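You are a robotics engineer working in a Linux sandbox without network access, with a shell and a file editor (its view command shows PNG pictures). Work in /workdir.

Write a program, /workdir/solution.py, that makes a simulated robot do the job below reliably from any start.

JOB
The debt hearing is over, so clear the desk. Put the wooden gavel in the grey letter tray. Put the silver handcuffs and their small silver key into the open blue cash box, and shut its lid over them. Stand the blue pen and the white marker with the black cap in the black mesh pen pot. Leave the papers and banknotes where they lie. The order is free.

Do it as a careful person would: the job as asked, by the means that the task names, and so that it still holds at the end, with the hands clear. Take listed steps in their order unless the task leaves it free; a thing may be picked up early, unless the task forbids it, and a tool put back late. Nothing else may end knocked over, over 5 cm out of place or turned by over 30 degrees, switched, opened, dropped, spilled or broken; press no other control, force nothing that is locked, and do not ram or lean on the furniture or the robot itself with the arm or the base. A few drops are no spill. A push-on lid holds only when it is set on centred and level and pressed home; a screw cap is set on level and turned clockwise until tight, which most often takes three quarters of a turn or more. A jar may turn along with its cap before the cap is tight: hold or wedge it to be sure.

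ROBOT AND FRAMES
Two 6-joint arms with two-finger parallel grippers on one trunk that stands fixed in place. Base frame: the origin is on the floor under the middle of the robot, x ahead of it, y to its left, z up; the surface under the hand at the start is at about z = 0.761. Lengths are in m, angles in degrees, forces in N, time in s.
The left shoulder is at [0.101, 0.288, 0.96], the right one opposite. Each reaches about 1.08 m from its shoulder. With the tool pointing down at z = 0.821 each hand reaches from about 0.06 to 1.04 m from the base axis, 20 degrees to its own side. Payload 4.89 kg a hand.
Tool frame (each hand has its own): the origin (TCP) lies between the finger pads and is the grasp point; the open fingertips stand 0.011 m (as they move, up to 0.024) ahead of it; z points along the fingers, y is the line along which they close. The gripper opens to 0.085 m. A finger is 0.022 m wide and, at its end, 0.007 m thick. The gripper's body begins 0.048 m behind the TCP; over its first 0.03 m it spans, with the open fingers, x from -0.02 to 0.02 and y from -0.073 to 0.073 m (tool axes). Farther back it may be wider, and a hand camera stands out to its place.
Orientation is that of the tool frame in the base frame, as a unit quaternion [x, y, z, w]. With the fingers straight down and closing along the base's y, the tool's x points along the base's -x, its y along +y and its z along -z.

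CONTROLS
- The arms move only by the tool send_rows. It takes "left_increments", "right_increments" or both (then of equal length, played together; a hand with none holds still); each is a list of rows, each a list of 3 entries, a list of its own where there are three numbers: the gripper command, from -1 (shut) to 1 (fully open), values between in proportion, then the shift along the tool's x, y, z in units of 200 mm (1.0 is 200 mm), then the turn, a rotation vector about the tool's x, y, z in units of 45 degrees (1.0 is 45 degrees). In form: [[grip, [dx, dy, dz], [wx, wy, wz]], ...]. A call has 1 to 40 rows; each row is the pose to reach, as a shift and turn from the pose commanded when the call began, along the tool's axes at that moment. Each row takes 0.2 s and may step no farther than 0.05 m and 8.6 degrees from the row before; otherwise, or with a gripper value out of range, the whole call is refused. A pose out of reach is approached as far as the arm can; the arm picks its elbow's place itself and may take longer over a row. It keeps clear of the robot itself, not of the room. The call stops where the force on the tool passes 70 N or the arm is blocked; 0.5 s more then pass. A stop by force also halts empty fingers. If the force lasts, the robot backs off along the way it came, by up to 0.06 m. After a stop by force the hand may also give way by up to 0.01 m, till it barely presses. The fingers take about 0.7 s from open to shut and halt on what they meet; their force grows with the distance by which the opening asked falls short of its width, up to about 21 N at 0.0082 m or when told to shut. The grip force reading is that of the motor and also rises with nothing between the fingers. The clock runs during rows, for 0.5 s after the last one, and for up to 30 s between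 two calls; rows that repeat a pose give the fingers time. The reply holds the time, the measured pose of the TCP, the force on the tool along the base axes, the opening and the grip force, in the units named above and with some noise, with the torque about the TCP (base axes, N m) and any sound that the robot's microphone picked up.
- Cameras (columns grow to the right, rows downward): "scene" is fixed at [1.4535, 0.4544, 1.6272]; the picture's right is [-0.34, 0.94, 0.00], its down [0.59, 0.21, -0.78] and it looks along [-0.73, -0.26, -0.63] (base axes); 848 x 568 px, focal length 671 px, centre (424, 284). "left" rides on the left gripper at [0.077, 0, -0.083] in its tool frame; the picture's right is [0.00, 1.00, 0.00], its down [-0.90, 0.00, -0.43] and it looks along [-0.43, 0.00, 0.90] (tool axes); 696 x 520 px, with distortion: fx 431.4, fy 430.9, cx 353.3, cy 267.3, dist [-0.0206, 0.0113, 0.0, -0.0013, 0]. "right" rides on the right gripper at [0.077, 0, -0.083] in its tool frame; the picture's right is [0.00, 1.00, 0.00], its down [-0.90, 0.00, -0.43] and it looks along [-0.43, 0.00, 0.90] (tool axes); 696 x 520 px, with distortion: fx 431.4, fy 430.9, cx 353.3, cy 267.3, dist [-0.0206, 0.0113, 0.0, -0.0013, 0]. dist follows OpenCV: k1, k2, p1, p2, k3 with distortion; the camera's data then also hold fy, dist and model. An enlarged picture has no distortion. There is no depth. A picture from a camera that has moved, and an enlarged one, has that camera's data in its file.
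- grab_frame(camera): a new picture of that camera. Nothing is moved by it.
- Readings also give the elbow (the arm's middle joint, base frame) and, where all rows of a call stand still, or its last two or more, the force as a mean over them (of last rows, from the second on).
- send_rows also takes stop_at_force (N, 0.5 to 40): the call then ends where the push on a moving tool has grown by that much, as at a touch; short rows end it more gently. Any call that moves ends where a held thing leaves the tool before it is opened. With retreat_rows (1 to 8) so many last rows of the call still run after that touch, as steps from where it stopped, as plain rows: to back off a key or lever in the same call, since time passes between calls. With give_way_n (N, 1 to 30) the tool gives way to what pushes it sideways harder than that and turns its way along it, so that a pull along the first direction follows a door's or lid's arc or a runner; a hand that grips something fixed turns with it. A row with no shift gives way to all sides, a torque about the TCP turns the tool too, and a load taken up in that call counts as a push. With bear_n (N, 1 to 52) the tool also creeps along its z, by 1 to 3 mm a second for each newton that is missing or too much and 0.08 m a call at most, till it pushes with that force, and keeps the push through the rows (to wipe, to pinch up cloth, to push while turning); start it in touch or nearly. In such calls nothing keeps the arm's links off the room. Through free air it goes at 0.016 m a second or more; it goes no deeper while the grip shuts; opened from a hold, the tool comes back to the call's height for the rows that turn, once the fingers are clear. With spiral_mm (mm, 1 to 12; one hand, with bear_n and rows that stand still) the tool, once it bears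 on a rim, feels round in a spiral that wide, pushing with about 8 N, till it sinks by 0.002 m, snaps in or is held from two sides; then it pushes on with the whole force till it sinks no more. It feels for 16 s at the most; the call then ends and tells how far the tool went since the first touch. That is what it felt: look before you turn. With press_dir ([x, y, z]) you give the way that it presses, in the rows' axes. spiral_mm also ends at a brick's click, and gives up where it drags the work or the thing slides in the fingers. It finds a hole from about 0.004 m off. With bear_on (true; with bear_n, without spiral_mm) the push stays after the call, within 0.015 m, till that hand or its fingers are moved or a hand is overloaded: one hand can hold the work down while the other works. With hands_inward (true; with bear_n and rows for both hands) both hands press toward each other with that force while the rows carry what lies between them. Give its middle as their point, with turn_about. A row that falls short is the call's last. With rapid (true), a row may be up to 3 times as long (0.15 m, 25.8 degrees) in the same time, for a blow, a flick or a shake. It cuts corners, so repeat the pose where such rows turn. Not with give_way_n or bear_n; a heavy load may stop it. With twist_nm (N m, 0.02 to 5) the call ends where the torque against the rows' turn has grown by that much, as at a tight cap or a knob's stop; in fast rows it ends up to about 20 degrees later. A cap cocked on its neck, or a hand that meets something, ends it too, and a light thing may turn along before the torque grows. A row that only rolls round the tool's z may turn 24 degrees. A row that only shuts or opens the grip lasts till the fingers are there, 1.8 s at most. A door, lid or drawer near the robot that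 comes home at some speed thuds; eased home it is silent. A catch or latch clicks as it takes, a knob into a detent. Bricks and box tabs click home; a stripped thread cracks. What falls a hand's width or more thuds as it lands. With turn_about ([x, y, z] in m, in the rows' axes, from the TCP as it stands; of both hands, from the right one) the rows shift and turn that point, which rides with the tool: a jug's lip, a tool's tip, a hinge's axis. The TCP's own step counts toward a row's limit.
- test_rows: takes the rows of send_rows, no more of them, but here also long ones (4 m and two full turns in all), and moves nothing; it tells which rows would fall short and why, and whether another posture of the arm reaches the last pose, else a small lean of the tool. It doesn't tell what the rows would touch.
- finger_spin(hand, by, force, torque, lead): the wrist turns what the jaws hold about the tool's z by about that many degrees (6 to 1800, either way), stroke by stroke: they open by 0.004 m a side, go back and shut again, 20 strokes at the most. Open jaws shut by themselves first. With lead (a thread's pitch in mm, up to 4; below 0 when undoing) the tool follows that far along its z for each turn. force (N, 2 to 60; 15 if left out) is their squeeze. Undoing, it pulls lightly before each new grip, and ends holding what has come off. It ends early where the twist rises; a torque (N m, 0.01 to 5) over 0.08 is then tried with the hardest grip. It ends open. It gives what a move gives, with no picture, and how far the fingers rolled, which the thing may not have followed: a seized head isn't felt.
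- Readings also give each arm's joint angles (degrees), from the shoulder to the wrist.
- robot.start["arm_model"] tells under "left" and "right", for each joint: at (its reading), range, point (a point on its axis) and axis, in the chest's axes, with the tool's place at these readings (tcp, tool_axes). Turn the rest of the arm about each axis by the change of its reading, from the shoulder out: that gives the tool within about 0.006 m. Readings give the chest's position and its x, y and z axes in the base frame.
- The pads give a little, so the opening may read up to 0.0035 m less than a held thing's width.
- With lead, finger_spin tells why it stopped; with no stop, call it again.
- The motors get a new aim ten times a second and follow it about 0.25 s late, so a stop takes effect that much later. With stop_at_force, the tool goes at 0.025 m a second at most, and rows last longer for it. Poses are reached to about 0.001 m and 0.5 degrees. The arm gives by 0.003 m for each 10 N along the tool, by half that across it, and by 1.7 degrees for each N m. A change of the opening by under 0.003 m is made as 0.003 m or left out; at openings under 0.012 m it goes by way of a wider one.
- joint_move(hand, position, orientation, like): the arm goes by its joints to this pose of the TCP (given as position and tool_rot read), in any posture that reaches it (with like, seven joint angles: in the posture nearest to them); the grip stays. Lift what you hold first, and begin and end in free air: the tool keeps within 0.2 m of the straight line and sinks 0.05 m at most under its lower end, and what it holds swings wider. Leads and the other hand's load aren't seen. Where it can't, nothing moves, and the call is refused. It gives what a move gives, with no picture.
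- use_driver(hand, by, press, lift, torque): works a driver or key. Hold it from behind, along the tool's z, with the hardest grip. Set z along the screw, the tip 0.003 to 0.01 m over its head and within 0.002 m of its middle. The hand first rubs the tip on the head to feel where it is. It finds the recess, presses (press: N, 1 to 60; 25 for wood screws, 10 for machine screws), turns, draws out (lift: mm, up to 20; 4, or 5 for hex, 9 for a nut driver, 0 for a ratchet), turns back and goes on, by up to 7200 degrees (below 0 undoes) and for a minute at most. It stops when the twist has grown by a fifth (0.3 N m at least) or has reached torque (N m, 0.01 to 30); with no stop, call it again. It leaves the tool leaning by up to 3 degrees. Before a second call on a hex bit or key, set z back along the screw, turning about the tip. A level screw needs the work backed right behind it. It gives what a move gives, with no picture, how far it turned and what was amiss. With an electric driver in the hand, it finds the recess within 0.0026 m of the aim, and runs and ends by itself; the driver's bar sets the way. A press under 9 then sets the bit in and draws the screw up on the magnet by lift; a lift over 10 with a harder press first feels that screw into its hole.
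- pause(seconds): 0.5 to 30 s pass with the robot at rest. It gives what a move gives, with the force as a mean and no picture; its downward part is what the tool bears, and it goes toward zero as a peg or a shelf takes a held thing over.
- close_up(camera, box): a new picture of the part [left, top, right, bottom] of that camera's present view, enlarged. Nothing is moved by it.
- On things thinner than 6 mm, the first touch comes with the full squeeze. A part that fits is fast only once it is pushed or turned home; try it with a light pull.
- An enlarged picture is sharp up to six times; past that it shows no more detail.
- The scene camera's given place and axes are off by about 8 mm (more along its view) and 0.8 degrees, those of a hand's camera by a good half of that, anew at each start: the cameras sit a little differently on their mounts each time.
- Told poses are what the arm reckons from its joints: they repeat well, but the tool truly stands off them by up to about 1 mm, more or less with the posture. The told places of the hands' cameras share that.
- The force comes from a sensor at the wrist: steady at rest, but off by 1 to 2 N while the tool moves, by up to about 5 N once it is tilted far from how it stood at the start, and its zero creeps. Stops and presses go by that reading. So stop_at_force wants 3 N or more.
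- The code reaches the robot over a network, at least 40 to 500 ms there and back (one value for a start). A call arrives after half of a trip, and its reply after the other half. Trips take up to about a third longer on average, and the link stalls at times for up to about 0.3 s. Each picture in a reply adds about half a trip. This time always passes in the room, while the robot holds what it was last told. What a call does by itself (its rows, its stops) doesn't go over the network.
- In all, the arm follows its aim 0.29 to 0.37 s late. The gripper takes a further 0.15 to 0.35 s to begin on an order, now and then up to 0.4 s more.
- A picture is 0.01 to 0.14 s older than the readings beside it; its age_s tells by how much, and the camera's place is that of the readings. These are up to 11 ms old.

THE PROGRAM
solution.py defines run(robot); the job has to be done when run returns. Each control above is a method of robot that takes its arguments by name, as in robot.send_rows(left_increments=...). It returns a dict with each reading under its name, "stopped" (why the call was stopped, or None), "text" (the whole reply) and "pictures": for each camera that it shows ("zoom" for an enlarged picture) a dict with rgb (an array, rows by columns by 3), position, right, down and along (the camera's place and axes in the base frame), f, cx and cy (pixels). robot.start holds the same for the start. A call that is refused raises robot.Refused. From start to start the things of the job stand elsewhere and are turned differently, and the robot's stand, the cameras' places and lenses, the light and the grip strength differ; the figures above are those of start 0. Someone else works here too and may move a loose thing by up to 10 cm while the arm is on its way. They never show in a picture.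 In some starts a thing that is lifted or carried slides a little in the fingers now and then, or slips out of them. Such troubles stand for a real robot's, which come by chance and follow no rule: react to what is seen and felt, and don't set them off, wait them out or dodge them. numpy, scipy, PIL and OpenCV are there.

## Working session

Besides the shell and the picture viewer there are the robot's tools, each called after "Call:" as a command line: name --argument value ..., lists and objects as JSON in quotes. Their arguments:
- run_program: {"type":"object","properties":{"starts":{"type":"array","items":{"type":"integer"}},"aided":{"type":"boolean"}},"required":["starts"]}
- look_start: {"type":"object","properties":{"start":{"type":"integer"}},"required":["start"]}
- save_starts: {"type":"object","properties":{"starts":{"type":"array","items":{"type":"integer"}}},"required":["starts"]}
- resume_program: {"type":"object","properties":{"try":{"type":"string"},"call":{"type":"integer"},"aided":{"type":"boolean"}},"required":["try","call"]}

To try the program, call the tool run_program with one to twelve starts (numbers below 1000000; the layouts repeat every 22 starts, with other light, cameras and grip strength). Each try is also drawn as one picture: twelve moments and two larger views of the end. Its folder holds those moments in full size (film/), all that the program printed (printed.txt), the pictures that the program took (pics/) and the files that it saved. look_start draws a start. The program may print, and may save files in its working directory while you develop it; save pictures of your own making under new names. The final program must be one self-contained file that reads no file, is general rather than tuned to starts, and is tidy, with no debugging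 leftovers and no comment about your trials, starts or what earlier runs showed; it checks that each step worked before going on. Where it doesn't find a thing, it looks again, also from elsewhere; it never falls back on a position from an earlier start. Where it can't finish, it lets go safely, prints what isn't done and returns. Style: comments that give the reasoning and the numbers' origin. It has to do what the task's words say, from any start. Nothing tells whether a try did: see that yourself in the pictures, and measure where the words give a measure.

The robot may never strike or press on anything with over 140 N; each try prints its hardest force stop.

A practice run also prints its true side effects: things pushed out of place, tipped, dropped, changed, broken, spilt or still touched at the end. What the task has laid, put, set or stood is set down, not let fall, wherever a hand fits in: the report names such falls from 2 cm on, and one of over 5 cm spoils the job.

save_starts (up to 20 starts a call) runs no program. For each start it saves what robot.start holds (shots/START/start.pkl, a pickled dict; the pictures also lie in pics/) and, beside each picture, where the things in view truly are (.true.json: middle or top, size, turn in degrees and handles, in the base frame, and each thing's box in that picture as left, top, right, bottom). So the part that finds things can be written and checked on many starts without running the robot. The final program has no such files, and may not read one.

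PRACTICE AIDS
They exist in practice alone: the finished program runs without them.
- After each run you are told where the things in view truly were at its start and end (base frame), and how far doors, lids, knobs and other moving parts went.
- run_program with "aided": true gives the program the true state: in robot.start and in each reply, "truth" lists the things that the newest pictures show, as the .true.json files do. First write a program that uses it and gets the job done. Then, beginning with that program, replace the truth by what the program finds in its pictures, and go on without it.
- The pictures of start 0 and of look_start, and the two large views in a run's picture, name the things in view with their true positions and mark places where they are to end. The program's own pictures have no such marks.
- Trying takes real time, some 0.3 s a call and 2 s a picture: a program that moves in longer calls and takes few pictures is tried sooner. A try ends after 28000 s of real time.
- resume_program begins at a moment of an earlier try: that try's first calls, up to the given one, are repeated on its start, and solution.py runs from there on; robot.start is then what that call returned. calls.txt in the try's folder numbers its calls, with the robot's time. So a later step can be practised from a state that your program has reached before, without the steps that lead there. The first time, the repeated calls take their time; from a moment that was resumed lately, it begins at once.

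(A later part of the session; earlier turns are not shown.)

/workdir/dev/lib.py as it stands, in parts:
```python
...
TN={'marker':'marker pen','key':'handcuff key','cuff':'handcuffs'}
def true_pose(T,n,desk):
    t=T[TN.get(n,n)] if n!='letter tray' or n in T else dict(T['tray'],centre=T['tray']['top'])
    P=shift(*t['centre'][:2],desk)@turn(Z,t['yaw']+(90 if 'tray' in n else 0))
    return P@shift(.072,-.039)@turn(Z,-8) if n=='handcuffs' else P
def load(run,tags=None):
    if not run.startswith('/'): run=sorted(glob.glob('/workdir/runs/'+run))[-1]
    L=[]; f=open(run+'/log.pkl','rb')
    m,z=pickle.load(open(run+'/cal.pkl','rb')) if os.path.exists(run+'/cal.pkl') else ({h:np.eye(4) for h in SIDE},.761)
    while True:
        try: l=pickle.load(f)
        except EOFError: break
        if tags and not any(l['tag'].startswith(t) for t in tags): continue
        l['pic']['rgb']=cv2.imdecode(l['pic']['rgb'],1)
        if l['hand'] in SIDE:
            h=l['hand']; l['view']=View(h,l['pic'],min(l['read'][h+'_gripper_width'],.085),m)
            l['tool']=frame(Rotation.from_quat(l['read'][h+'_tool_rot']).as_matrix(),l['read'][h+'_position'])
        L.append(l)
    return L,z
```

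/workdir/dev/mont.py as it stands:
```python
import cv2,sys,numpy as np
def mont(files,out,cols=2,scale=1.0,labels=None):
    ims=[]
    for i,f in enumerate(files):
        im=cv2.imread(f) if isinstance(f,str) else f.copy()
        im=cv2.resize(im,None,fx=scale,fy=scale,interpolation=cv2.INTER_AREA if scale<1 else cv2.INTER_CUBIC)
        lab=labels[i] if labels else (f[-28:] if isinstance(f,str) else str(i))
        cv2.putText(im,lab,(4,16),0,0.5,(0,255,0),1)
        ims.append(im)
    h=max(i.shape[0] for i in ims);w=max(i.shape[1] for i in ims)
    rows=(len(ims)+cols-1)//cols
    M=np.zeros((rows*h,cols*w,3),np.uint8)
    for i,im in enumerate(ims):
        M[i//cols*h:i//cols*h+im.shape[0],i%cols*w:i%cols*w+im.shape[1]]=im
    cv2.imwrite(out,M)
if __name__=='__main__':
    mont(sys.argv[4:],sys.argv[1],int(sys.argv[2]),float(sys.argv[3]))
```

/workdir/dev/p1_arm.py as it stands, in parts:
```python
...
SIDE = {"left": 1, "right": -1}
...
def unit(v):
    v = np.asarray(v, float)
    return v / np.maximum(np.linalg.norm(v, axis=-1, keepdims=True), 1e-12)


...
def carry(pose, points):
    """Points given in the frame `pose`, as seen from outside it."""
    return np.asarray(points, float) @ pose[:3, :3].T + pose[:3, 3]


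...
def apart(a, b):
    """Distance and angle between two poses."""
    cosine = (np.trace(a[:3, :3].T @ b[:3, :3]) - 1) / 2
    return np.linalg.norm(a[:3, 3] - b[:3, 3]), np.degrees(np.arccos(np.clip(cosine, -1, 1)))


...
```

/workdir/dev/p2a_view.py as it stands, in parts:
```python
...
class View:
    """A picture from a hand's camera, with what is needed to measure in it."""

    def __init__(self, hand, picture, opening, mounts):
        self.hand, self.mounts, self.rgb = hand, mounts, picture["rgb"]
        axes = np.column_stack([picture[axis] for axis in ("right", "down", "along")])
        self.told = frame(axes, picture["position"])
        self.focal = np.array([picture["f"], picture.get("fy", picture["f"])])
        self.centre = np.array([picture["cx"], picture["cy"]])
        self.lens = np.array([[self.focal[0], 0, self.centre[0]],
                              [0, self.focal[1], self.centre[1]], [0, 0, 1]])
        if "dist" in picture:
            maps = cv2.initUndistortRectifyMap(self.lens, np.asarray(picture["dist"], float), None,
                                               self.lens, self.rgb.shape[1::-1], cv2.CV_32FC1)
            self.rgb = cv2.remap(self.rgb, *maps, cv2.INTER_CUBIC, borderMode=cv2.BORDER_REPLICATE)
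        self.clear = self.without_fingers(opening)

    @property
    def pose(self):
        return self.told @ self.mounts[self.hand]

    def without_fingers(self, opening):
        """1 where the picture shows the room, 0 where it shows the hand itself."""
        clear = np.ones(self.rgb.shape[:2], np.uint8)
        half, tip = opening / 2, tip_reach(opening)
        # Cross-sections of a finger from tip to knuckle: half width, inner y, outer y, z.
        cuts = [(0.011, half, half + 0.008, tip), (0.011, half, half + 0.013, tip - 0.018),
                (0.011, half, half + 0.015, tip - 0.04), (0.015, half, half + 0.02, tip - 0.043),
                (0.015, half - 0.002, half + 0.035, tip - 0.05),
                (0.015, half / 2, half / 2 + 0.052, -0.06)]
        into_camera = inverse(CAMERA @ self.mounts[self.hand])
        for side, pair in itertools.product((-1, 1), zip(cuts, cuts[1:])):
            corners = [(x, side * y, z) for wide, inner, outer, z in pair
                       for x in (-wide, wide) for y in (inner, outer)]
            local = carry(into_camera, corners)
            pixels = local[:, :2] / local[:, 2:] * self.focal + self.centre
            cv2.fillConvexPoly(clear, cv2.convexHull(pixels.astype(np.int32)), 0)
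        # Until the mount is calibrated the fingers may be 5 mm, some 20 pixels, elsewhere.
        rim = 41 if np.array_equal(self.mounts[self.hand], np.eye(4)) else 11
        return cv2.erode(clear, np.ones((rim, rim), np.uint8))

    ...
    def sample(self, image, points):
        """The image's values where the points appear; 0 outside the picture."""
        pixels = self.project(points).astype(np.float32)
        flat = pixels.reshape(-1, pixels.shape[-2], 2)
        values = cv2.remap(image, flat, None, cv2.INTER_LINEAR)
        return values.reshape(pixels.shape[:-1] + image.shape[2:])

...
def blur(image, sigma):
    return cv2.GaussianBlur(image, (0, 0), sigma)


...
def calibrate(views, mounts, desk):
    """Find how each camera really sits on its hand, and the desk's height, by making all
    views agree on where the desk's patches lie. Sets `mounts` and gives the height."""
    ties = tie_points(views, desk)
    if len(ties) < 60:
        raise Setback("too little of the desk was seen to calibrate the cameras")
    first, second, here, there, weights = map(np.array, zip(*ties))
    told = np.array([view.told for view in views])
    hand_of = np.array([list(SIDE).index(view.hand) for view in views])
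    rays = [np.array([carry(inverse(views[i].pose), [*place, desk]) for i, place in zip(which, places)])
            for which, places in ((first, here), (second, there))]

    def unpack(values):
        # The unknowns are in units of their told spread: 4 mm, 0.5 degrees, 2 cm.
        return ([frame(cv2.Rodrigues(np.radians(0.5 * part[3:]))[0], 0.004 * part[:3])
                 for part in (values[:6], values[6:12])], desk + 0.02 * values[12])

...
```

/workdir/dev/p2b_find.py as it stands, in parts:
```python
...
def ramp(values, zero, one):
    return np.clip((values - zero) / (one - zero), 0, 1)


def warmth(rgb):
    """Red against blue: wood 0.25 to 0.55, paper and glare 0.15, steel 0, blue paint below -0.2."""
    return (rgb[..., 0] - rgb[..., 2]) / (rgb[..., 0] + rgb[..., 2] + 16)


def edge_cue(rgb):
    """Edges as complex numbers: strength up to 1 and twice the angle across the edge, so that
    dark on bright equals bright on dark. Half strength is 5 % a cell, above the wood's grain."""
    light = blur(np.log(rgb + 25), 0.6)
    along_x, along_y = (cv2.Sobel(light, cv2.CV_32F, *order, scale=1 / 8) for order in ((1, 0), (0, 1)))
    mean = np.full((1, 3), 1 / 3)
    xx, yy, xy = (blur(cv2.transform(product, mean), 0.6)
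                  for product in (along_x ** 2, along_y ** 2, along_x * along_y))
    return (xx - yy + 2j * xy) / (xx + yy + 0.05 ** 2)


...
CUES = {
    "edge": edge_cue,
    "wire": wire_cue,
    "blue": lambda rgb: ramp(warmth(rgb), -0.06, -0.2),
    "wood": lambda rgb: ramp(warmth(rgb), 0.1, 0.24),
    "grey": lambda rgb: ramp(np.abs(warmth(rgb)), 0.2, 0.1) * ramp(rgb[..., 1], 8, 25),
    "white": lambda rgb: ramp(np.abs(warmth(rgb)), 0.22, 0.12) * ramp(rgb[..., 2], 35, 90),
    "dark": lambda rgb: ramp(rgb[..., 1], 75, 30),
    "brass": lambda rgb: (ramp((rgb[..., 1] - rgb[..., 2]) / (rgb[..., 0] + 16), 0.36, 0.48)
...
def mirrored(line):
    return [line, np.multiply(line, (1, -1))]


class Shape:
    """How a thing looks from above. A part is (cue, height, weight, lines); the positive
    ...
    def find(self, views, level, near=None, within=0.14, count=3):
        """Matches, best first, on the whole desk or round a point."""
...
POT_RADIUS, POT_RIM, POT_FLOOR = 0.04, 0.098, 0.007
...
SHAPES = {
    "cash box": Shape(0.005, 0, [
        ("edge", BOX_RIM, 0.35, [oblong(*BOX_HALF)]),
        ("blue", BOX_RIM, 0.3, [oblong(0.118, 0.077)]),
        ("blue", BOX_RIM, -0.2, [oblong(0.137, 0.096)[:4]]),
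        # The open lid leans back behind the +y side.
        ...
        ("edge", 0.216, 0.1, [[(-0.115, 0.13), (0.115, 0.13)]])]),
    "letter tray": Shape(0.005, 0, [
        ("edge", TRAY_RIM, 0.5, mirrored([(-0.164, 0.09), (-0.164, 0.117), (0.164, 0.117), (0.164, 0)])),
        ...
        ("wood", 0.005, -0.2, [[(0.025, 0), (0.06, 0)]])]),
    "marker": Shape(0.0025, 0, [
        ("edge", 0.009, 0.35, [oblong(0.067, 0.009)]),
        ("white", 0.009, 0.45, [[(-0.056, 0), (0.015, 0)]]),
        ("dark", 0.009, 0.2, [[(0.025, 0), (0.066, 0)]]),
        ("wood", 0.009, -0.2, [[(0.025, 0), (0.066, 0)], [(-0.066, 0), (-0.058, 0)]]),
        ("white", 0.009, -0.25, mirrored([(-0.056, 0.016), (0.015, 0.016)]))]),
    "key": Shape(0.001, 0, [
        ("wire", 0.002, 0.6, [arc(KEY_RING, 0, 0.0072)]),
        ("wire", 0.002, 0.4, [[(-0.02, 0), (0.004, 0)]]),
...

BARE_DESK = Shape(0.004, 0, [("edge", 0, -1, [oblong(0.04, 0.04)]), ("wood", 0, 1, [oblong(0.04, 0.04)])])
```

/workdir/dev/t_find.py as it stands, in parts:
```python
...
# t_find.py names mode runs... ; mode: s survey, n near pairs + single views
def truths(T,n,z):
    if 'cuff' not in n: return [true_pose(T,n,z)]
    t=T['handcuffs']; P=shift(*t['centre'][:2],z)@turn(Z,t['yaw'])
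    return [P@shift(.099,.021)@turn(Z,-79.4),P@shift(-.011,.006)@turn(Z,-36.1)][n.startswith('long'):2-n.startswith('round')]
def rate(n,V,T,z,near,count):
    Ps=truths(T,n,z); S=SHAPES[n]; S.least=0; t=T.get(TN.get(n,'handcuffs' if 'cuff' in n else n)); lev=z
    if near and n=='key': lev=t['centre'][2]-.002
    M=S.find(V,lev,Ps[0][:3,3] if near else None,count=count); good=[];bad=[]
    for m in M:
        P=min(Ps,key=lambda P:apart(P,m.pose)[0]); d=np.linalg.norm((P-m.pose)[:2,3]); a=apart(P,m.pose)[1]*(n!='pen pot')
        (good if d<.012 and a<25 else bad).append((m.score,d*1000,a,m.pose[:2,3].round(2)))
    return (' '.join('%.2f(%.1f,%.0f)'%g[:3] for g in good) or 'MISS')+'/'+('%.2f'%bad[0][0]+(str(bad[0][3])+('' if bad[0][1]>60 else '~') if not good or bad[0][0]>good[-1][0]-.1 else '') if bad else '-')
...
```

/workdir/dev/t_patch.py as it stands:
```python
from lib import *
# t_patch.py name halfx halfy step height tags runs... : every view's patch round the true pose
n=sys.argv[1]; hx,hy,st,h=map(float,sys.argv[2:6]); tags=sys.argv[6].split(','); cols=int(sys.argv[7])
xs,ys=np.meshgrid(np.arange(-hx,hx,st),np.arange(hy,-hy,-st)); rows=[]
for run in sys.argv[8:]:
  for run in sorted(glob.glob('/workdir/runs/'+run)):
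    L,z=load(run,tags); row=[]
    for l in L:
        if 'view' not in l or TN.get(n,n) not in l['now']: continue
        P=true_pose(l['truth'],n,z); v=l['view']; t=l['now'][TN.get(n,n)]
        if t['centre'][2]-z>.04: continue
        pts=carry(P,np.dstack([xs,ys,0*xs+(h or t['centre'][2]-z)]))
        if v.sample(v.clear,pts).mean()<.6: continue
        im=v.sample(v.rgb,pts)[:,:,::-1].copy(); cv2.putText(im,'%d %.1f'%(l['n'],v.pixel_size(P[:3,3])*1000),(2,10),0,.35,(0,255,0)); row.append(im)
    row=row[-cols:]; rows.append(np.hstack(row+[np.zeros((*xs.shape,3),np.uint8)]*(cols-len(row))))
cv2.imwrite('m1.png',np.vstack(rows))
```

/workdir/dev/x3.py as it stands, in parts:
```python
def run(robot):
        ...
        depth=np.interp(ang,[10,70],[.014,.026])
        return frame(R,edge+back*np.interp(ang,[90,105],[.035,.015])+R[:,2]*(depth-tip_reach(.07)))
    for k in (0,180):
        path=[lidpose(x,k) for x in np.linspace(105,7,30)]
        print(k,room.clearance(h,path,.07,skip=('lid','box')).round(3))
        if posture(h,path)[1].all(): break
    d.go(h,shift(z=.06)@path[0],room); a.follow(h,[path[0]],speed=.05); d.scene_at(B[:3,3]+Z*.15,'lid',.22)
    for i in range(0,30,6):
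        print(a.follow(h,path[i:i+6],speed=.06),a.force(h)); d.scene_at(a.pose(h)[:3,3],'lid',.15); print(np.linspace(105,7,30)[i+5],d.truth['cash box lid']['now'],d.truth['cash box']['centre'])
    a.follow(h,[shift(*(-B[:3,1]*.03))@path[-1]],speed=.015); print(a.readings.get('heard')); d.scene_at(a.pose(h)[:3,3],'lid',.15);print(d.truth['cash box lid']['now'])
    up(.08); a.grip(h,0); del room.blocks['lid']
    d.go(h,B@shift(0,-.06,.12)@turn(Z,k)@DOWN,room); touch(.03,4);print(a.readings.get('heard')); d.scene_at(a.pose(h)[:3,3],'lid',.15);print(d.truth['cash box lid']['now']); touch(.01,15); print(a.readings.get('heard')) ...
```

View /workdir/dev/m1.png

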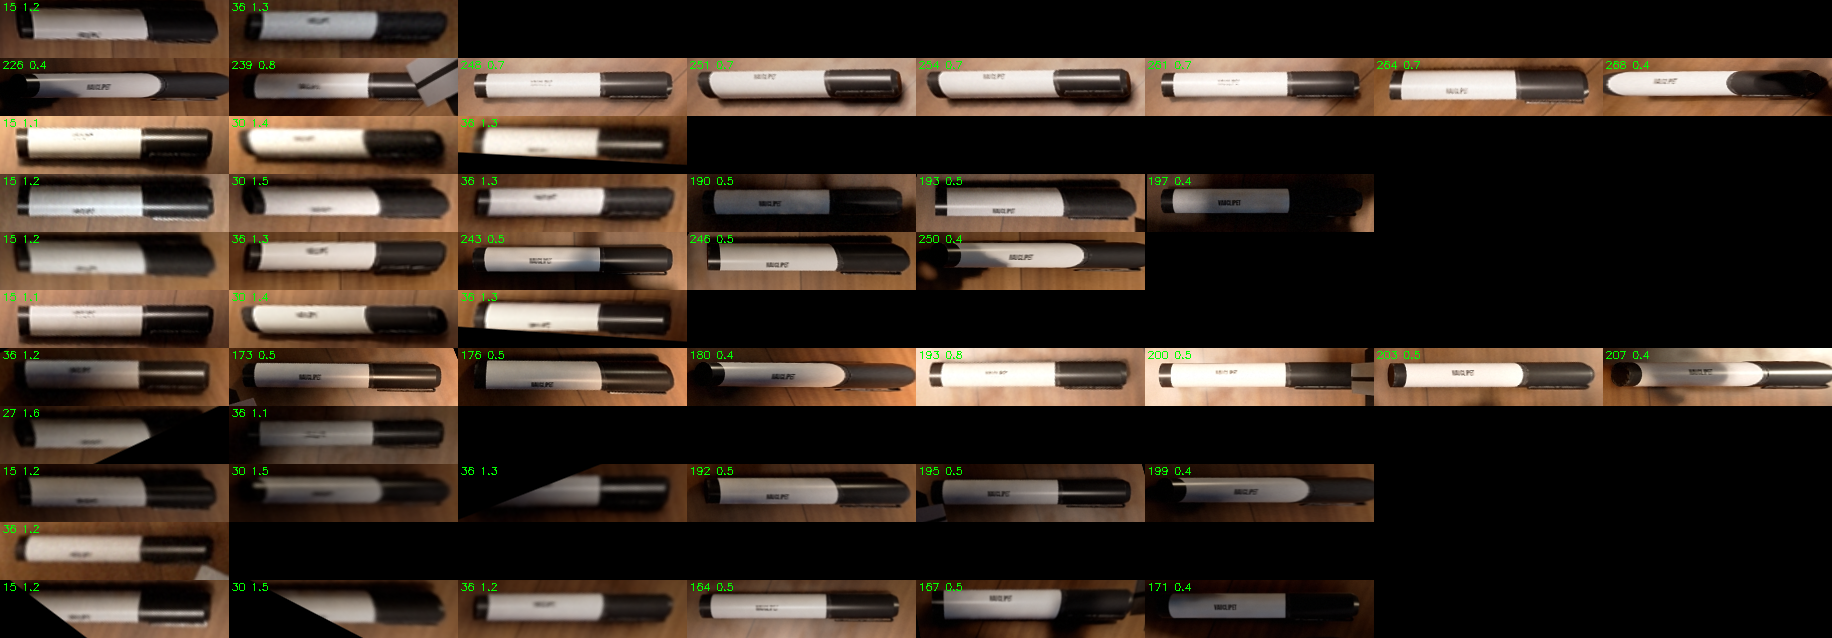

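```bash
cd /workdir/dev; python - <<'E'
s=open('/workdir/dev/p2b_find.py').read()
s=s.replace('''    "white": lambda rgb: ramp(np.abs(warmth(rgb)), 0.22, 0.12) * ramp(rgb[..., 2], 35, 90),
''','''    "white": lambda rgb: ramp(warmth(rgb), 0.24, 0.14) * ramp(lightness(rgb), 0.55, 0.8),
    "black": lambda rgb: ramp(warmth(rgb), 0.26, 0.16) * ramp(lightness(rgb), 0.65, 0.45),
''')
s=s.replace('''def edge_cue(rgb):''','''def lightness(rgb):
    """Brightness as a share of the brightest spot within 20 cells, so also of use in shade."""
    blue = blur(rgb[..., 2], 0.7)
    return blue / (cv2.dilate(blur(blue, 1.5), np.ones((41, 41), np.uint8)) + 4)


def edge_cue(rgb):''')
a=s.index('    "marker": Shape'); b=s.index('    "key": Shape')
s=s[:a]+'''    "marker": Shape(0.0025, 0, [
        ("edge", 0.009, 0.25, mirrored([(-0.067, 0.008), (0.02, 0.008), (0.065, 0.009)])),
        ("edge", 0.015, 0.2, [[(x, y - 0.001), (x, y)] for x in (-0.058, 0.02) for y in (-0.003, 0.004)]),
        ("white", 0.012, 0.35, mirrored([(-0.056, 0.004), (0.017, 0.004)])),
        ("black", 0.012, 0.2, mirrored([(0.023, 0.004), (0.055, 0.004)])),
        ("white", 0.009, -0.1, mirrored([(-0.056, 0.015), (0.015, 0.015)])),
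        ("white", 0.012, -0.15, [[(-0.066, 0), (-0.06, 0)]])]),
'''+s[b:]
s=s.replace('''
BARE_DESK =''','''
# The two cuffs differ. Outer and inner outline in mm about the middle of the ring, with the
# chain's eye on the x axis and the fixed, thick side of the ring (the cheek) toward -y.
CUFF_OUTLINES = {
    "round": ([(40, -11), (25, -14), (20, -23), (13, -30), (5, -33), (-4, -34), (-13, -31), (-21, -26),
               (-26, -18), (-30, -9), (-30, 4), (-24, 16), (-17, 24), (-9, 28), (0, 31), (9, 30),
               (17, 27), (24, 19), (42, 16), (40, -11)],
              [(-23, 2), (-23, -9), (-20, -18), (-13, -23), (-6, -25), (3, -25), (11, -21), (18, -14),
               (22, -4), (21, 18), (14, 24), (5, 27), (-4, 25), (-12, 22), (-19, 15), (-23, 2)]),
    "long": ([(51, -6), (31, -10), (20, -18), (8, -25), (-3, -28), (-14, -26), (-24, -21), (-31, -13),
              (-35, -3), (-34, 6), (-21, 17), (-10, 24), (0, 27), (11, 25), (28, 18), (52, 15), (51, -6)],
             [(-29, 3), (-28, -7), (-22, -15), (-12, -20), (-3, -22), (8, -19), (18, -13), (24, -5),
              (24, 13), (16, 17), (6, 19), (-5, 19), (-16, 14), (-29, 3)])}
# One shape for each cuff and each face that it may lie on.
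CUFFS = {(kind, face): Shape(0.0015, 0, [("edge", 0.006, 1, [np.multiply(line, (0.001, 0.001 * face))
                                                            for line in lines])])
         for kind, lines in CUFF_OUTLINES.items() for face in (1, -1)}

BARE_DESK =''')
open('/workdir/dev/p2b_find.py','w').write(s)
s=open('/workdir/dev/t_find.py').read()
s=s.replace("def truths","SHAPES.update({k+' cuff'+('' if f>0 else '-'):v for (k,f),v in CUFFS.items()})\ndef truths")
open('/workdir/dev/t_find.py','w').write(s)
E
python t_find.py marker,pen sn; python t_find.py "round cuff,round cuff-,long cuff,long cuff-" n | sed 's/ H [^N]*/ /g; s/\[[^]]*\]//g'
```

```text
1/1 0.85(1.1,2)/0.65 0.88(3.3,0)/0.62 4s
1/16 0.81(2.4,0)/0.61 0.84(2.3,2)/0.65 N 0.84(2.1,0)/0.62 H MISS/0.67[ 0.73 -0.4 ]~ N 0.87(2.4,0)/0.61 H 0.84(1.6,0)/0.69 5s
1/2 0.76(2.7,1)/0.61 0.71(2.7,1)/0.50 4s
2/110 0.85(1.2,1)/0.62 0.88(2.8,1)/0.62 N 0.86(0.4,1)/0.66 H 0.75(1.0,0)/0.70[ 0.77 -0.19]~ N 0.91(2.0,0)/0.67 H 0.87(2.2,0)/0.86[ 0.76 -0.24]~ 5s
2/111 0.86(3.0,1)/0.64 0.87(4.9,0)/0.62 N 0.83(1.9,1)/0.61 H MISS/0.67[ 0.87 -0.2 ]~ N 0.88(6.1,0)/0.63 H 0.89(5.6,0)/0.65 4s
2/112 0.83(1.6,1)/0.64 0.83(2.9,0)/0.56 4s
2/115 0.64(4.8,1)/0.55[0.78 0.07] 0.67(1.4,1)/0.47 N 0.70(3.9,2)/0.59 H MISS/0.57[ 0.71 -0.2 ]~ N 0.81(3.8,1)/0.65 H 0.80(2.9,0)/0.63 5s
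2/118 0.79(0.3,0)/0.58 0.87(2.6,0)/0.48 4s
2/123 0.77(2.6,2)/0.57 0.79(3.6,1)/0.62 N 0.83(1.3,2)/0.59 H MISS/0.60[ 0.78 -0.16]~ N 0.92(2.1,0)/0.72 H 0.92(3.3,1)/0.64 5s
2/128 0.77(2.6,1)/0.67[1.18 0.41] 0.70(3.6,1)/0.55 N MISS/- H MISS/- N MISS/- H MISS/- 5s
2/130 0.82(1.6,1)/0.63 0.84(2.7,2)/0.57 N 0.82(3.4,0)/0.63 H 0.89(3.4,1)/0.74 N 0.90(4.4,1)/0.68 H 0.91(2.0,2)/0.86[ 0.76 -0.35]~ 5s
1/1 N 0.61(1.4,1) 0.46(11.6,4)/0.46 N 0.38(11.9,23)/0.46 N 0.63(1.0,0)/0.43 N MISS/0.45~ 
1/16 N 0.55(1.2,0)/0.43 N MISS/0.40 N 0.54(1.5,2)/0.38 N 0.40(11.6,22)/0.43~ 
1/2 N MISS/- N MISS/- N MISS/- N MISS/- 
2/110 N 0.69(1.4,0)/0.48 N 0.42(8.7,8)/0.58~ N MISS/0.50 N 0.44(11.0,19)/0.50 
2/111 N 0.59(2.5,1)/0.49 N MISS/0.52 N 0.70(2.1,1)/0.39 N 0.51(3.0,16)/0.37 
2/112 N 0.67(0.9,0)/0.47 N 0.43(9.6,8)/0.49 N 0.65(0.4,1)/0.41 N 0.51(1.1,18)/0.43 
2/115 N 0.65(1.8,0)/0.49 N 0.42(11.9,8)/0.43 N 0.69(1.7,3)/0.40 N 0.53(2.4,15)/0.42 
2/118 N 0.56(1.2,0)/0.43 N MISS/0.41 N 0.59(1.1,2)/0.39 N 0.42(8.9,18)/0.41~ 
2/123 N 0.56(1.8,3) 0.49(10.8,2)/0.46 N 0.47(9.6,9)/0.46~ N 0.58(1.1,0)/0.41 N MISS/0.45~ 
2/128 N 0.58(1.0,0) 0.42(10.3,17)/0.45 N 0.43(9.3,9)/0.45~ N 0.63(0.6,1)/0.41 N MISS/0.46~ 
2/130 N MISS/- N MISS/- N MISS/- N MISS/- 
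```

```bash
cd /workdir/dev; cat > /tmp/a.py <<'E'
import sys; sys.path.insert(0,'/workdir/dev')
from lib import *
ims=[];lab=[]
for run in ('012_start111','012_start123','012_start115'):
    L,z=load(run,['put','check'])
    for tag,k in (('put key',0),('check handcuffs',0),('put gavel',-2),('check gavel',0),('put marker',-2),('check marker',0),('put pen',-2),('check pen',1)):
        M=[l for l in L if l['tag']==tag and 'view' in l]
        ims.append(M[k]['pic']['rgb'][:,:,::-1].copy() if M else np.zeros((520,696,3),np.uint8)); lab.append(tag)
mont(ims,'/workdir/dev/m1.png',6,.45,lab)
E
python /tmp/a.py
```

```text
(no output)
```

View /workdir/dev/m1.png

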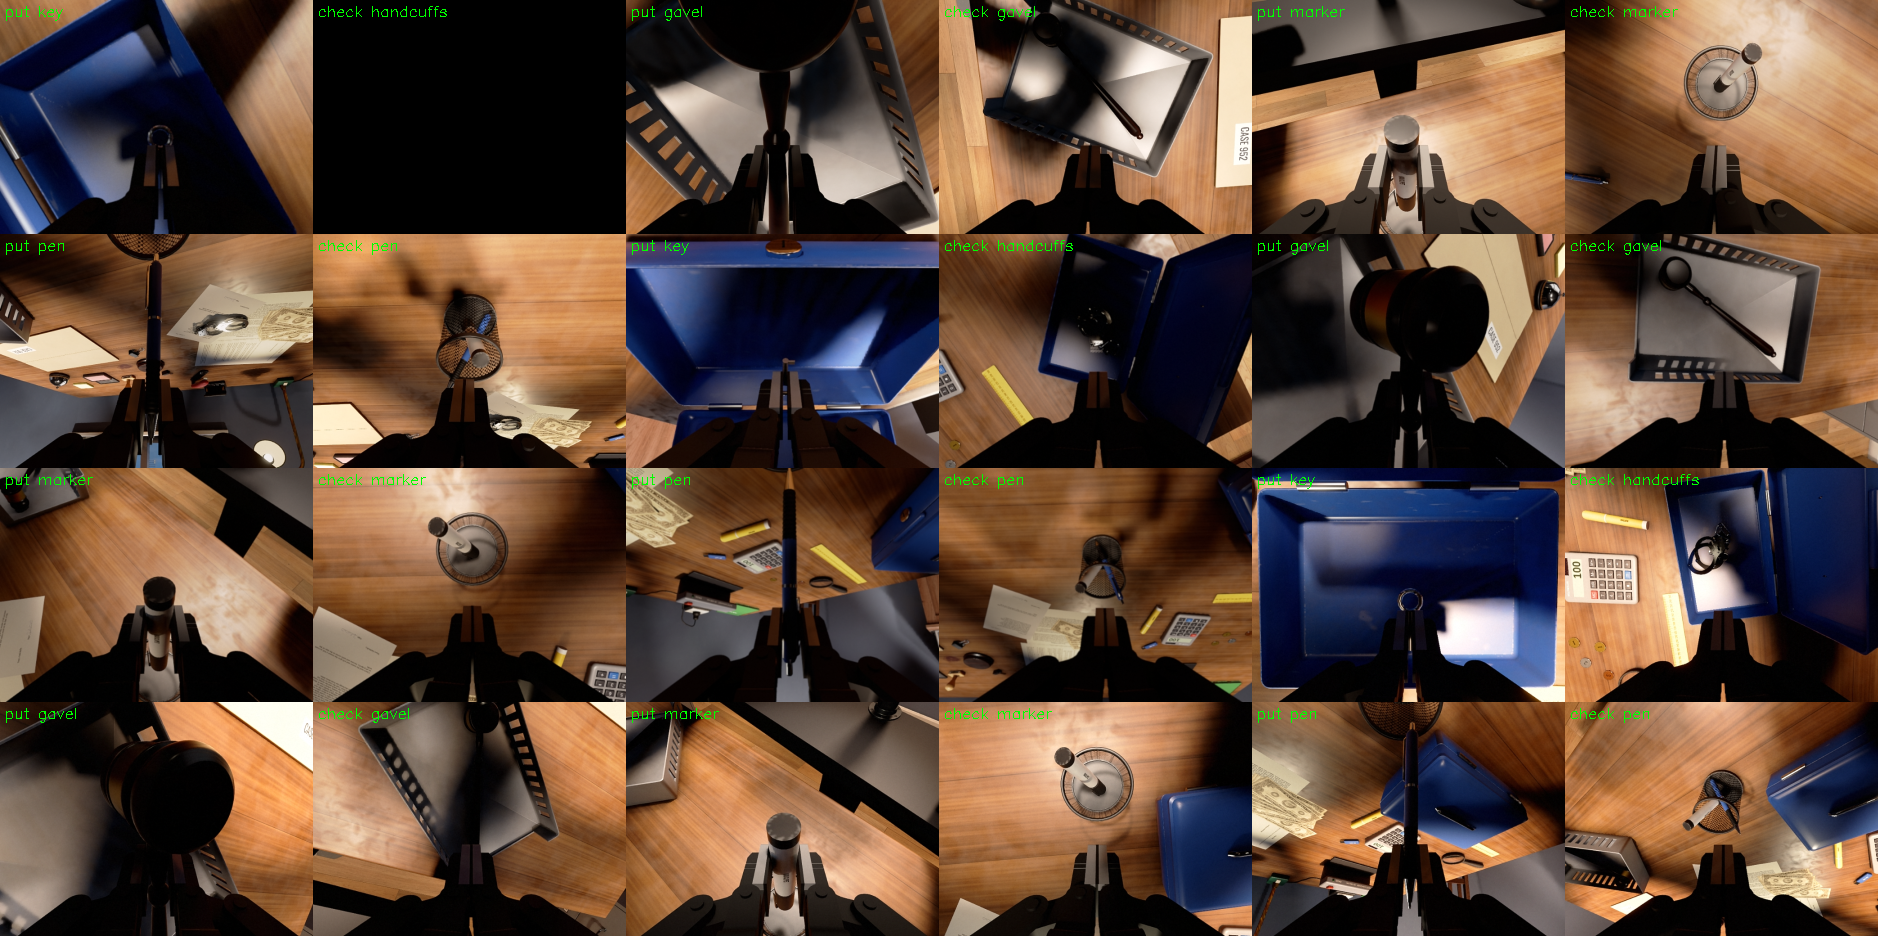

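```bash
cd /workdir/dev && python - <<'E'
s=open('p2a_view.py').read()
s=s.replace('''    """A picture from a hand's camera, with what is needed to measure in it."""

    def __init__(self, hand, picture, opening, mounts):
        self.hand, self.mounts, self.rgb = hand, mounts, picture["rgb"]''','''    """A picture with what is needed to measure in it. `mounts` holds each camera's true pose
    in its told one, and `opening` is the gap between the fingers that a hand's camera sees."""

    def __init__(self, camera, picture, mounts, opening=None):
        self.camera, self.mounts, self.rgb = camera, mounts, picture["rgb"]''')
s=s.replace("        self.clear = self.without_fingers(opening)\n","        self.clear = np.ones(self.rgb.shape[:2], np.uint8)\n        if camera in SIDE:\n            self.hide_fingers(opening)\n")
s=s.replace("self.mounts[self.hand]","self.mounts[self.camera]").replace("index(view.hand)","index(view.camera)")
s=s.replace('''    def without_fingers(self, opening):
        """1 where the picture shows the room, 0 where it shows the hand itself."""
        clear = np.ones(self.rgb.shape[:2], np.uint8)
''','''    def hide_fingers(self, opening):
        """Set `clear` to 0 where the picture shows the hand itself."""
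''').replace("cv2.fillConvexPoly(clear,","cv2.fillConvexPoly(self.clear,").replace("return cv2.erode(clear, np.ones((rim, rim), np.uint8))","self.clear = cv2.erode(self.clear, np.ones((rim, rim), np.uint8))")
open('p2a_view.py','w').write(s)
s=open('lib.py').read()
s=s.replace("View(h,l['pic'],min(l['read'][h+'_gripper_width'],.085),m)","View(h,l['pic'],m,min(l['read'][h+'_gripper_width'],.085))")
open('lib.py','w').write(s)
s=open('p2b_find.py').read()
s+='''

def find_standing(views, pot, length, radius, cue, stretch):
    """A pen in the pot has its foot anywhere on the floor and leans anywhere on the rim. Of all
    such lines, take the one whose coloured stretch stands out best from what is beside it.
    Gives the score and the pen's two ends."""
    def ring(distance, height, count):
        angles = np.linspace(0, 2 * np.pi, count, endpoint=False)
        return carry(pot, np.c_[distance * np.cos(angles), distance * np.sin(angles), np.full(count, height)])

    room = POT_RADIUS - 0.002 - radius
    feet = np.vstack([ring(room * i / 4, POT_FLOOR, 6 * i + 1) for i in range(5)])
    feet, rims = map(np.array, zip(*itertools.product(feet, ring(room, POT_RIM, 48))))
    axes = unit(rims - feet)
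    scores = np.zeros((2, len(feet)))
    for view in views:
        image = CUES[cue](view.rgb.astype(np.float32)) * view.clear
        for end, score in zip((1, -1), scores):
            points = feet[:, None] + (length / 2 + end * np.linspace(*stretch, 9))[:, None] * axes[:, None]
            aside = radius * unit(np.cross(axes[:, None], points - view.pose[:3, 3]))
            for offset, weight in ((-1.8, -0.5), (-0.4, 0.5), (0.4, 0.5), (1.8, -0.5)):
                score += weight * view.sample(image, points + offset * aside).mean(1) / len(views)
    best = scores.max(0).argmax()
    return scores.max(), feet[best], feet[best] + length * axes[best]
'''
open('p2b_find.py','w').write(s)
E
cat > /tmp/a.py <<'E'
import sys; sys.path.insert(0,'/workdir/dev')
from lib import *
for run in sorted(glob.glob('/workdir/runs/01[12]*')):
    L,z=load(run,['check']); out=[]
    for tag in ('check marker','check pen'):
        M=[l for l in L if l['tag']==tag and 'view' in l]
        if not M: continue
        pot=true_pose(M[0]['truth'],'pen pot',z); V=[l['view'] for l in M]
        m=SHAPES['pen pot'].find(V,z,pot[:3,3]); out.append('| pot %.2f(%.0f)/%.2f'%(m[0].score,apart(m[0].pose,pot)[0]*1000,m[1].score))
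        for n,a in (('marker',(.135,.009,'white',(-.056,.018))),('pen',(.142,.005,'blue',(-.06,.022)))):
            s,f,t=find_standing(V,pot,*a); e=np.linalg.norm((f+t)/2-M[0]['truth'][TN.get(n,n)]['centre'])
            out.append('%s %.2f(%.0f)[%s]'%(n[0],s,e*1000,' '.join('%.2f'%find_standing([v],pot,*a)[0] for v in V)))
    for n in ('gavel','key'):
        M=[l for l in L if l['tag']=='check '+n and 'view' in l]
        if M:
            P=true_pose(M[0]['truth'],n,z+.004); m=SHAPES[n].find([l['view'] for l in M],z+.004,P[:3,3]); out.append('%s %.2f(%.0f)/%.2f'%(n,m[0].score,apart(m[0].pose,P)[0]*1000,m[1].score))
    print(run[-3:],*out)
E
python /tmp/a.py; cat > /tmp/b.py <<'E'
import sys; sys.path.insert(0,'/workdir/dev')
from lib import *
for run in sorted(glob.glob('/workdir/runs/01[12]*')):
    L,z=load(run); L=[l for l in L if l['hand']=='scene']; out=[]
    for n in ('cash box','letter tray','pen pot'):
        out.append('|')
        for l in L[:4]:
            if n=='cash box' and l['truth']['cash box lid']['now']<90: continue
            P=true_pose(l['truth'],n,z); m=SHAPES[n].find([View('scene',l['pic'],{'scene':np.eye(4)})],z,P[:3,3])
            d=(m[0].pose-P)[:2,3]*1000
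            if l is L[0]: d0=d; out.append('%.2f(%.0f)/%.2f'%(m[0].score,np.linalg.norm(d),m[-1].score if len(m)<2 else m[1].score))
            else: out.append('%.2f(%.0f)'%(m[0].score,np.linalg.norm(d-d0)))
    print(run[-3:],*out)
E
python /tmp/b.py
```

```text
rt1 key 0.84(2)/0.54
rt1 | 0.60(23)/0.47 0.59(15) | 0.69(45)/0.40 0.63(1) | 0.81(40)/0.81 0.80(3)
t16 | 0.54(50)/0.42 0.59(11) 0.25(176) 0.26(173) | 0.80(21)/0.33 0.82(0) 0.85(0) 0.85(0) | 0.78(29)/0.78 0.76(0) 0.77(1) 0.77(0)
rt2 | 0.70(8)/0.50 0.71(2) 0.71(1) 0.71(2) | 0.83(8)/0.83 0.83(0) 0.83(0) 0.83(0) | 0.79(7)/0.52 0.79(0) 0.78(0) 0.78(0)
110 | 0.67(107)/0.64 0.62(89) 0.67(97) 0.72(97) | 0.81(12)/0.40 0.79(0) 0.79(1) 0.79(1) | 0.73(14)/0.42 0.72(1) 0.72(1) 0.72(1)
111 | 0.51(27)/0.48 0.53(1) 0.53(1) 0.53(0) | 0.77(35)/0.46 0.56(60) 0.75(1) 0.75(1) | 0.82(33)/0.47 0.81(0) 0.37(4) 0.46(1)
112 | 0.55(20)/0.52 0.57(7) 0.55(4) 0.50(5) | 0.80(10)/0.54 0.80(1) 0.80(0) 0.80(0) | 0.79(13)/0.40 0.78(0) 0.78(0) 0.78(0)
115 | 0.80(11)/0.58 | 0.65(20)/0.48 0.64(1) 0.67(3) 0.62(2) | 0.80(7)/0.80 0.80(0) 0.68(0) 0.45(3)
118 | 0.87(17)/0.50 0.87(1) 0.87(1) 0.87(1) | 0.77(23)/0.42 0.47(5) 0.60(1) 0.53(2) | 0.88(18)/0.47 0.87(1) 0.87(0) 0.87(0)
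123 | 0.90(11)/0.90 0.90(2) | 0.83(17)/0.58 0.84(0) | 0.86(10)/0.41 0.83(0)
128 | 0.85(14)/0.85 0.57(2) 0.74(2) 0.85(1) | 0.73(28)/0.39 0.72(1) 0.70(1) 0.49(6) | 0.72(20)/0.38 0.72(1) 0.37(3) 0.72(0)
130 | 0.87(15)/0.63 0.80(1) 0.80(1) 0.80(1) | 0.70(15)/0.52 0.74(2) 0.73(0) 0.73(2) | 0.82(18)/0.47 0.81(0) 0.80(0) 0.77(0)Traceback (most recent call last):
  File "/tmp/a.py", line 9, in <module>
    m=SHAPES['pen pot'].find(V,z,pot[:3,3]); out.append('| pot %.2f(%.0f)/%.2f'%(m[0].score,apart(m[0].pose,pot)[0]*1000,m[1].score))
                                                                                                                         ~^^^
IndexError: list index out of range
```

```bash
cd /workdir/dev && sed -i 's/m\[1\]\.score/(m+[Match(0,0)])[1].score/g' /tmp/a.py && python /tmp/a.py; python t_find.py "round cuff,long cuff,gavel,cash box,letter tray,pen pot" s | sed 's/\[[^]]*\]//g'; python t_find.py gavel n
```

```text
rt1 key 0.84(2)/0.54
t16 | pot 0.76(2)/0.00 m 0.58(21)[0.93 0.78] p 0.01(567)[0.00 0.02] | pot 0.70(2)/0.00 m 0.30(8)[0.38 0.51] p 0.39(5)[0.26 0.60] gavel 0.77(3)/0.73 key 0.91(1)/0.54
rt2 key 0.97(0)/0.58
110 | pot 0.67(1)/0.36 m 0.58(6)[0.77 0.79] p 0.77(4)[0.97 0.89] gavel 0.79(2)/0.64 key 0.69(1)/0.43
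111 | pot 0.74(2)/0.00 m 0.69(14)[0.86 0.85] p 0.00(330)[0.00 0.00] | pot 0.63(2)/0.00 m 0.46(12)[0.72 0.58] p 0.61(4)[1.00 0.70] gavel 0.73(3)/0.62 key 0.72(0)/0.48
112
115 | pot 0.72(2)/0.00 m 0.63(29)[0.98 0.59] p 0.18(607)[0.00 0.36] | pot 0.64(1)/0.00 m 0.56(12)[0.52 0.91] p 0.61(5)[0.83 0.97] gavel 0.47(37)/0.38 key 0.79(2)/0.47
118 key 0.93(1)/0.59
123 | pot 0.65(2)/0.00 m 0.53(32)[0.84 0.52] p 0.00(559)[0.00 0.00] | pot 0.58(1)/0.15 m 0.45(20)[0.45 0.90] p 0.56(6)[1.00 1.00] gavel 0.75(4)/0.59 key 0.92(1)/0.55
128 key 0.83(1)/0.44
130 | pot 0.64(1)/0.28 m 0.52(6)[0.56 0.96] p 0.00(536)[0.00 0.00] | pot 0.73(2)/0.00 m 0.43(27)[0.55 0.77] p 0.21(5)[0.39 0.34] key 0.84(1)/0.49
1/1 0.62(1.3,1)/0.48 0.68(1.3,1)/0.41 0.80(3.4,1)/0.67 0.83(3.2,0)/0.51 0.72(2.0,0)/0.60 0.75(1.0,0)/0.44 17s
1/16 0.63(0.2,0)/0.46 0.59(1.4,2)/0.46 0.78(3.0,0)/0.60 MISS/0.66~ 0.81(3.1,1)/0.40 0.84(0.3,0)/0.43 18s
1/2 0.61(2.3,2) 0.48(10.5,5)/0.47 0.64(1.0,0)/0.42 0.78(2.5,0)/0.58 0.90(1.3,1)/0.50 0.84(0.8,0)/0.64 0.76(0.6,0)/0.42 16s
2/110 0.61(2.2,1)/0.48 0.64(2.4,0)/0.44 0.78(3.5,0)/0.60 0.88(1.4,0)/0.49 0.82(1.7,0)/0.60 0.77(0.9,0)/0.40 16s
2/111 0.66(3.6,1)/0.49 0.61(2.9,2)/0.48 0.81(4.1,0)/0.65 0.80(4.1,0)/0.50 0.75(1.9,0)/0.51 0.73(2.6,0)/0.45 17s
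2/112 0.62(0.9,1) 0.41(11.8,3)/0.51 0.67(1.2,2)/0.43 0.80(3.6,1)/0.58 0.90(1.6,1)/0.52 0.83(1.5,0)/0.64 0.77(0.8,0)/0.40 18s
2/115 0.64(1.4,2)/0.49 0.63(2.1,2)/0.47 0.81(3.6,0)/0.59 0.85(1.3,1)/0.46 0.69(3.3,0)/0.71 0.71(1.4,0)/0.39 22s
2/118 0.59(1.9,0) 0.42(9.6,6)/0.43 0.59(1.7,1)/0.41 0.77(3.3,0)/0.58 0.87(2.5,1)/0.41 0.79(2.0,0)/0.40 0.75(0.9,0)/0.35 21s
2/123 0.57(0.5,2)/0.55 0.62(1.8,2)/0.43 0.77(2.6,0)/0.59 0.83(0.5,0)/0.60 0.78(2.1,1)/0.35 0.68(1.3,0)/0.41 21s
2/128 0.64(1.2,0)/0.46 0.54(2.4,2)/0.43 0.78(2.5,0)/0.60 0.82(0.9,1)/0.37 0.81(0.4,0)/0.56 0.71(1.0,0)/0.32 21s
2/130 0.64(0.3,2)/0.53 0.66(2.2,3)/0.50 0.81(2.5,0)/0.59 0.75(3.3,0)/0.53 0.82(1.2,0)/0.75 0.70(1.0,0)/0.41 20s
1/1  0s
1/16 N 0.77(3.8,0)/0.58 H 0.64(5.5,0)/0.63[ 0.97 -0.13] 1s
1/2 N 0.82(2.0,0)/0.57 H 0.82(0.7,1)/0.48 1s
2/110 N 0.84(3.6,0)/0.60 H 0.60(1.3,1)/0.63[1.02 0.13]~ 1s
2/111 N 0.80(1.0,0)/0.60 H 0.81(0.5,0)/0.59 1s
2/112 N 0.81(3.1,1)/0.57 H 0.82(1.5,1)/0.58 1s
2/115 N 0.83(2.8,0)/0.60 H 0.58(2.5,2)/0.37 1s
2/118 N 0.78(5.0,0)/0.57 H 0.67(2.0,0)/0.52 1s
2/123 N 0.81(2.7,1)/0.60 H 0.41(3.6,1)/0.31[0.97 0.17] 1s
2/128 N MISS/- H MISS/- 0s
2/130 N 0.81(2.6,0)/0.55 H 0.81(2.8,1)/0.68 1s
```

```bash
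cd /workdir/dev && python - <<'E'
s=open('p2b_find.py').read()
s=s.replace('''ramp(np.abs(warmth(rgb)), 0.2, 0.1) * ramp(rgb[..., 1], 8, 25),''','''(ramp(np.abs(warmth(rgb)), 0.2, 0.1) * ramp(rgb[..., 1], 8, 25)
                         * ramp(rgb[..., 1], 215, 165)),''')
s=s.replace('''            for offset, weight in ((-1.8, -0.5), (-0.4, 0.5), (0.4, 0.5), (1.8, -0.5)):
                score += weight * view.sample(image, points + offset * aside).mean(1) / len(views)
''','''            strips = [view.sample(image, points + offset * aside) for offset in (-1.8, -0.4, 0.4, 1.8)]
            score += ((strips[1] + strips[2]) / 2 - np.maximum(strips[0], strips[3])).mean(1) / len(views)
''')
open('p2b_find.py','w').write(s)
s=open('t_find.py').read()
s=s.replace("        (good if d<.012 and a<25 else bad).append","        if (d<.012 and a<25) or d>S.radius: (good if d<.012 else bad).append")
open('t_find.py','w').write(s)
E
python /tmp/a.py | sed 's/gavel.*//; s/key.*//' | grep pot; python t_find.py "key,pen,marker,gavel,letter tray" sn | sed 's/\[[^]]*\]//g; s/([^)]*)//g; s/ H [^N]*/ /g'
```

```text
t16 | pot 0.75(2)/0.00 m 0.44(21)[0.91 0.74] p 0.01(567)[0.00 0.02] | pot 0.70(2)/0.00 m 0.30(8)[0.38 0.51] p 0.39(5)[0.26 0.60] 
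110 | pot 0.67(1)/0.37 m 0.53(8)[0.77 0.79] p 0.77(4)[0.97 0.89] 
111 | pot 0.73(2)/0.00 m 0.54(13)[0.77 0.84] p 0.00(330)[0.00 0.00] | pot 0.63(2)/0.00 m 0.42(12)[0.72 0.56] p 0.61(4)[1.00 0.70] 
115 | pot 0.71(2)/0.00 m 0.56(28)[0.98 0.59] p 0.09(569)[0.00 0.17] | pot 0.64(1)/0.00 m 0.55(11)[0.51 0.90] p 0.58(5)[0.83 0.97] 
123 | pot 0.65(2)/0.00 m 0.48(32)[0.83 0.52] p 0.00(559)[0.00 0.00] | pot 0.58(1)/0.15 m 0.45(20)[0.45 0.90] p 0.55(4)[1.00 1.00] 
130 | pot 0.63(1)/0.27 m 0.51(4)[0.54 0.96] p 0.00(536)[0.00 0.00] | pot 0.73(1)/0.00 m 0.43(27)[0.53 0.77] p 0.21(5)[0.39 0.34] 
1/1 0.92/0.48 0.88/0.50 0.85/0.60 0.80/0.67 0.71/0.44 N 0.98/- 
1/16 0.70/0.56 0.84/0.44 0.81/0.59 0.78/0.59 0.81/0.35 N 0.93/- N 0.87/- N 0.84/0.55 N 0.77/- 
1/2 0.77/0.47 0.71/0.38 0.76/0.52 0.78/0.58 0.82/0.33 N 0.99/- N 0.82/- 
2/110 0.74/0.44 0.88/0.39 0.85/0.53 0.78/0.60 0.79/0.34 N 0.93/- N 0.91/- N 0.86/0.49 N 0.84/- 
2/111 0.95/0.41 0.87/0.55 0.86/0.60 0.81/0.65 0.73/0.31 N 0.82/- N 0.88/- N 0.83/0.47 N 0.80/- 
2/112 0.66/0.44 0.83/0.36 0.83/0.60 0.80/0.58 0.80/0.26 N 0.95/- N 0.81/- 
2/115 0.74/0.37 0.67/0.47 0.64/0.55 0.81/0.59 0.68/0.35 N 0.95/- N 0.81/0.51 N 0.70/0.50 N 0.83/- 
2/118 0.83/0.65 0.87/0.34 0.79/0.51 0.77/0.58 0.78/0.36 N 0.94/- N 0.78/- 
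2/123 0.84/0.47 0.79/0.55 0.77/0.50 0.77/0.59 0.78/0.35 N 0.98/- N 0.92/- N 0.83/0.51 N 0.81/- 
2/128 0.78/0.50 0.70/0.30 0.77/0.67 0.78/0.60 0.76/0.31 N 0.98/- N MISS/- N MISS/- N MISS/- 
2/130 0.88/- 0.84/0.41 0.82/0.58 0.81/0.59 0.78/0.40 N 0.88/- N 0.90/- N 0.82/0.51 N 0.81/0.36 
```

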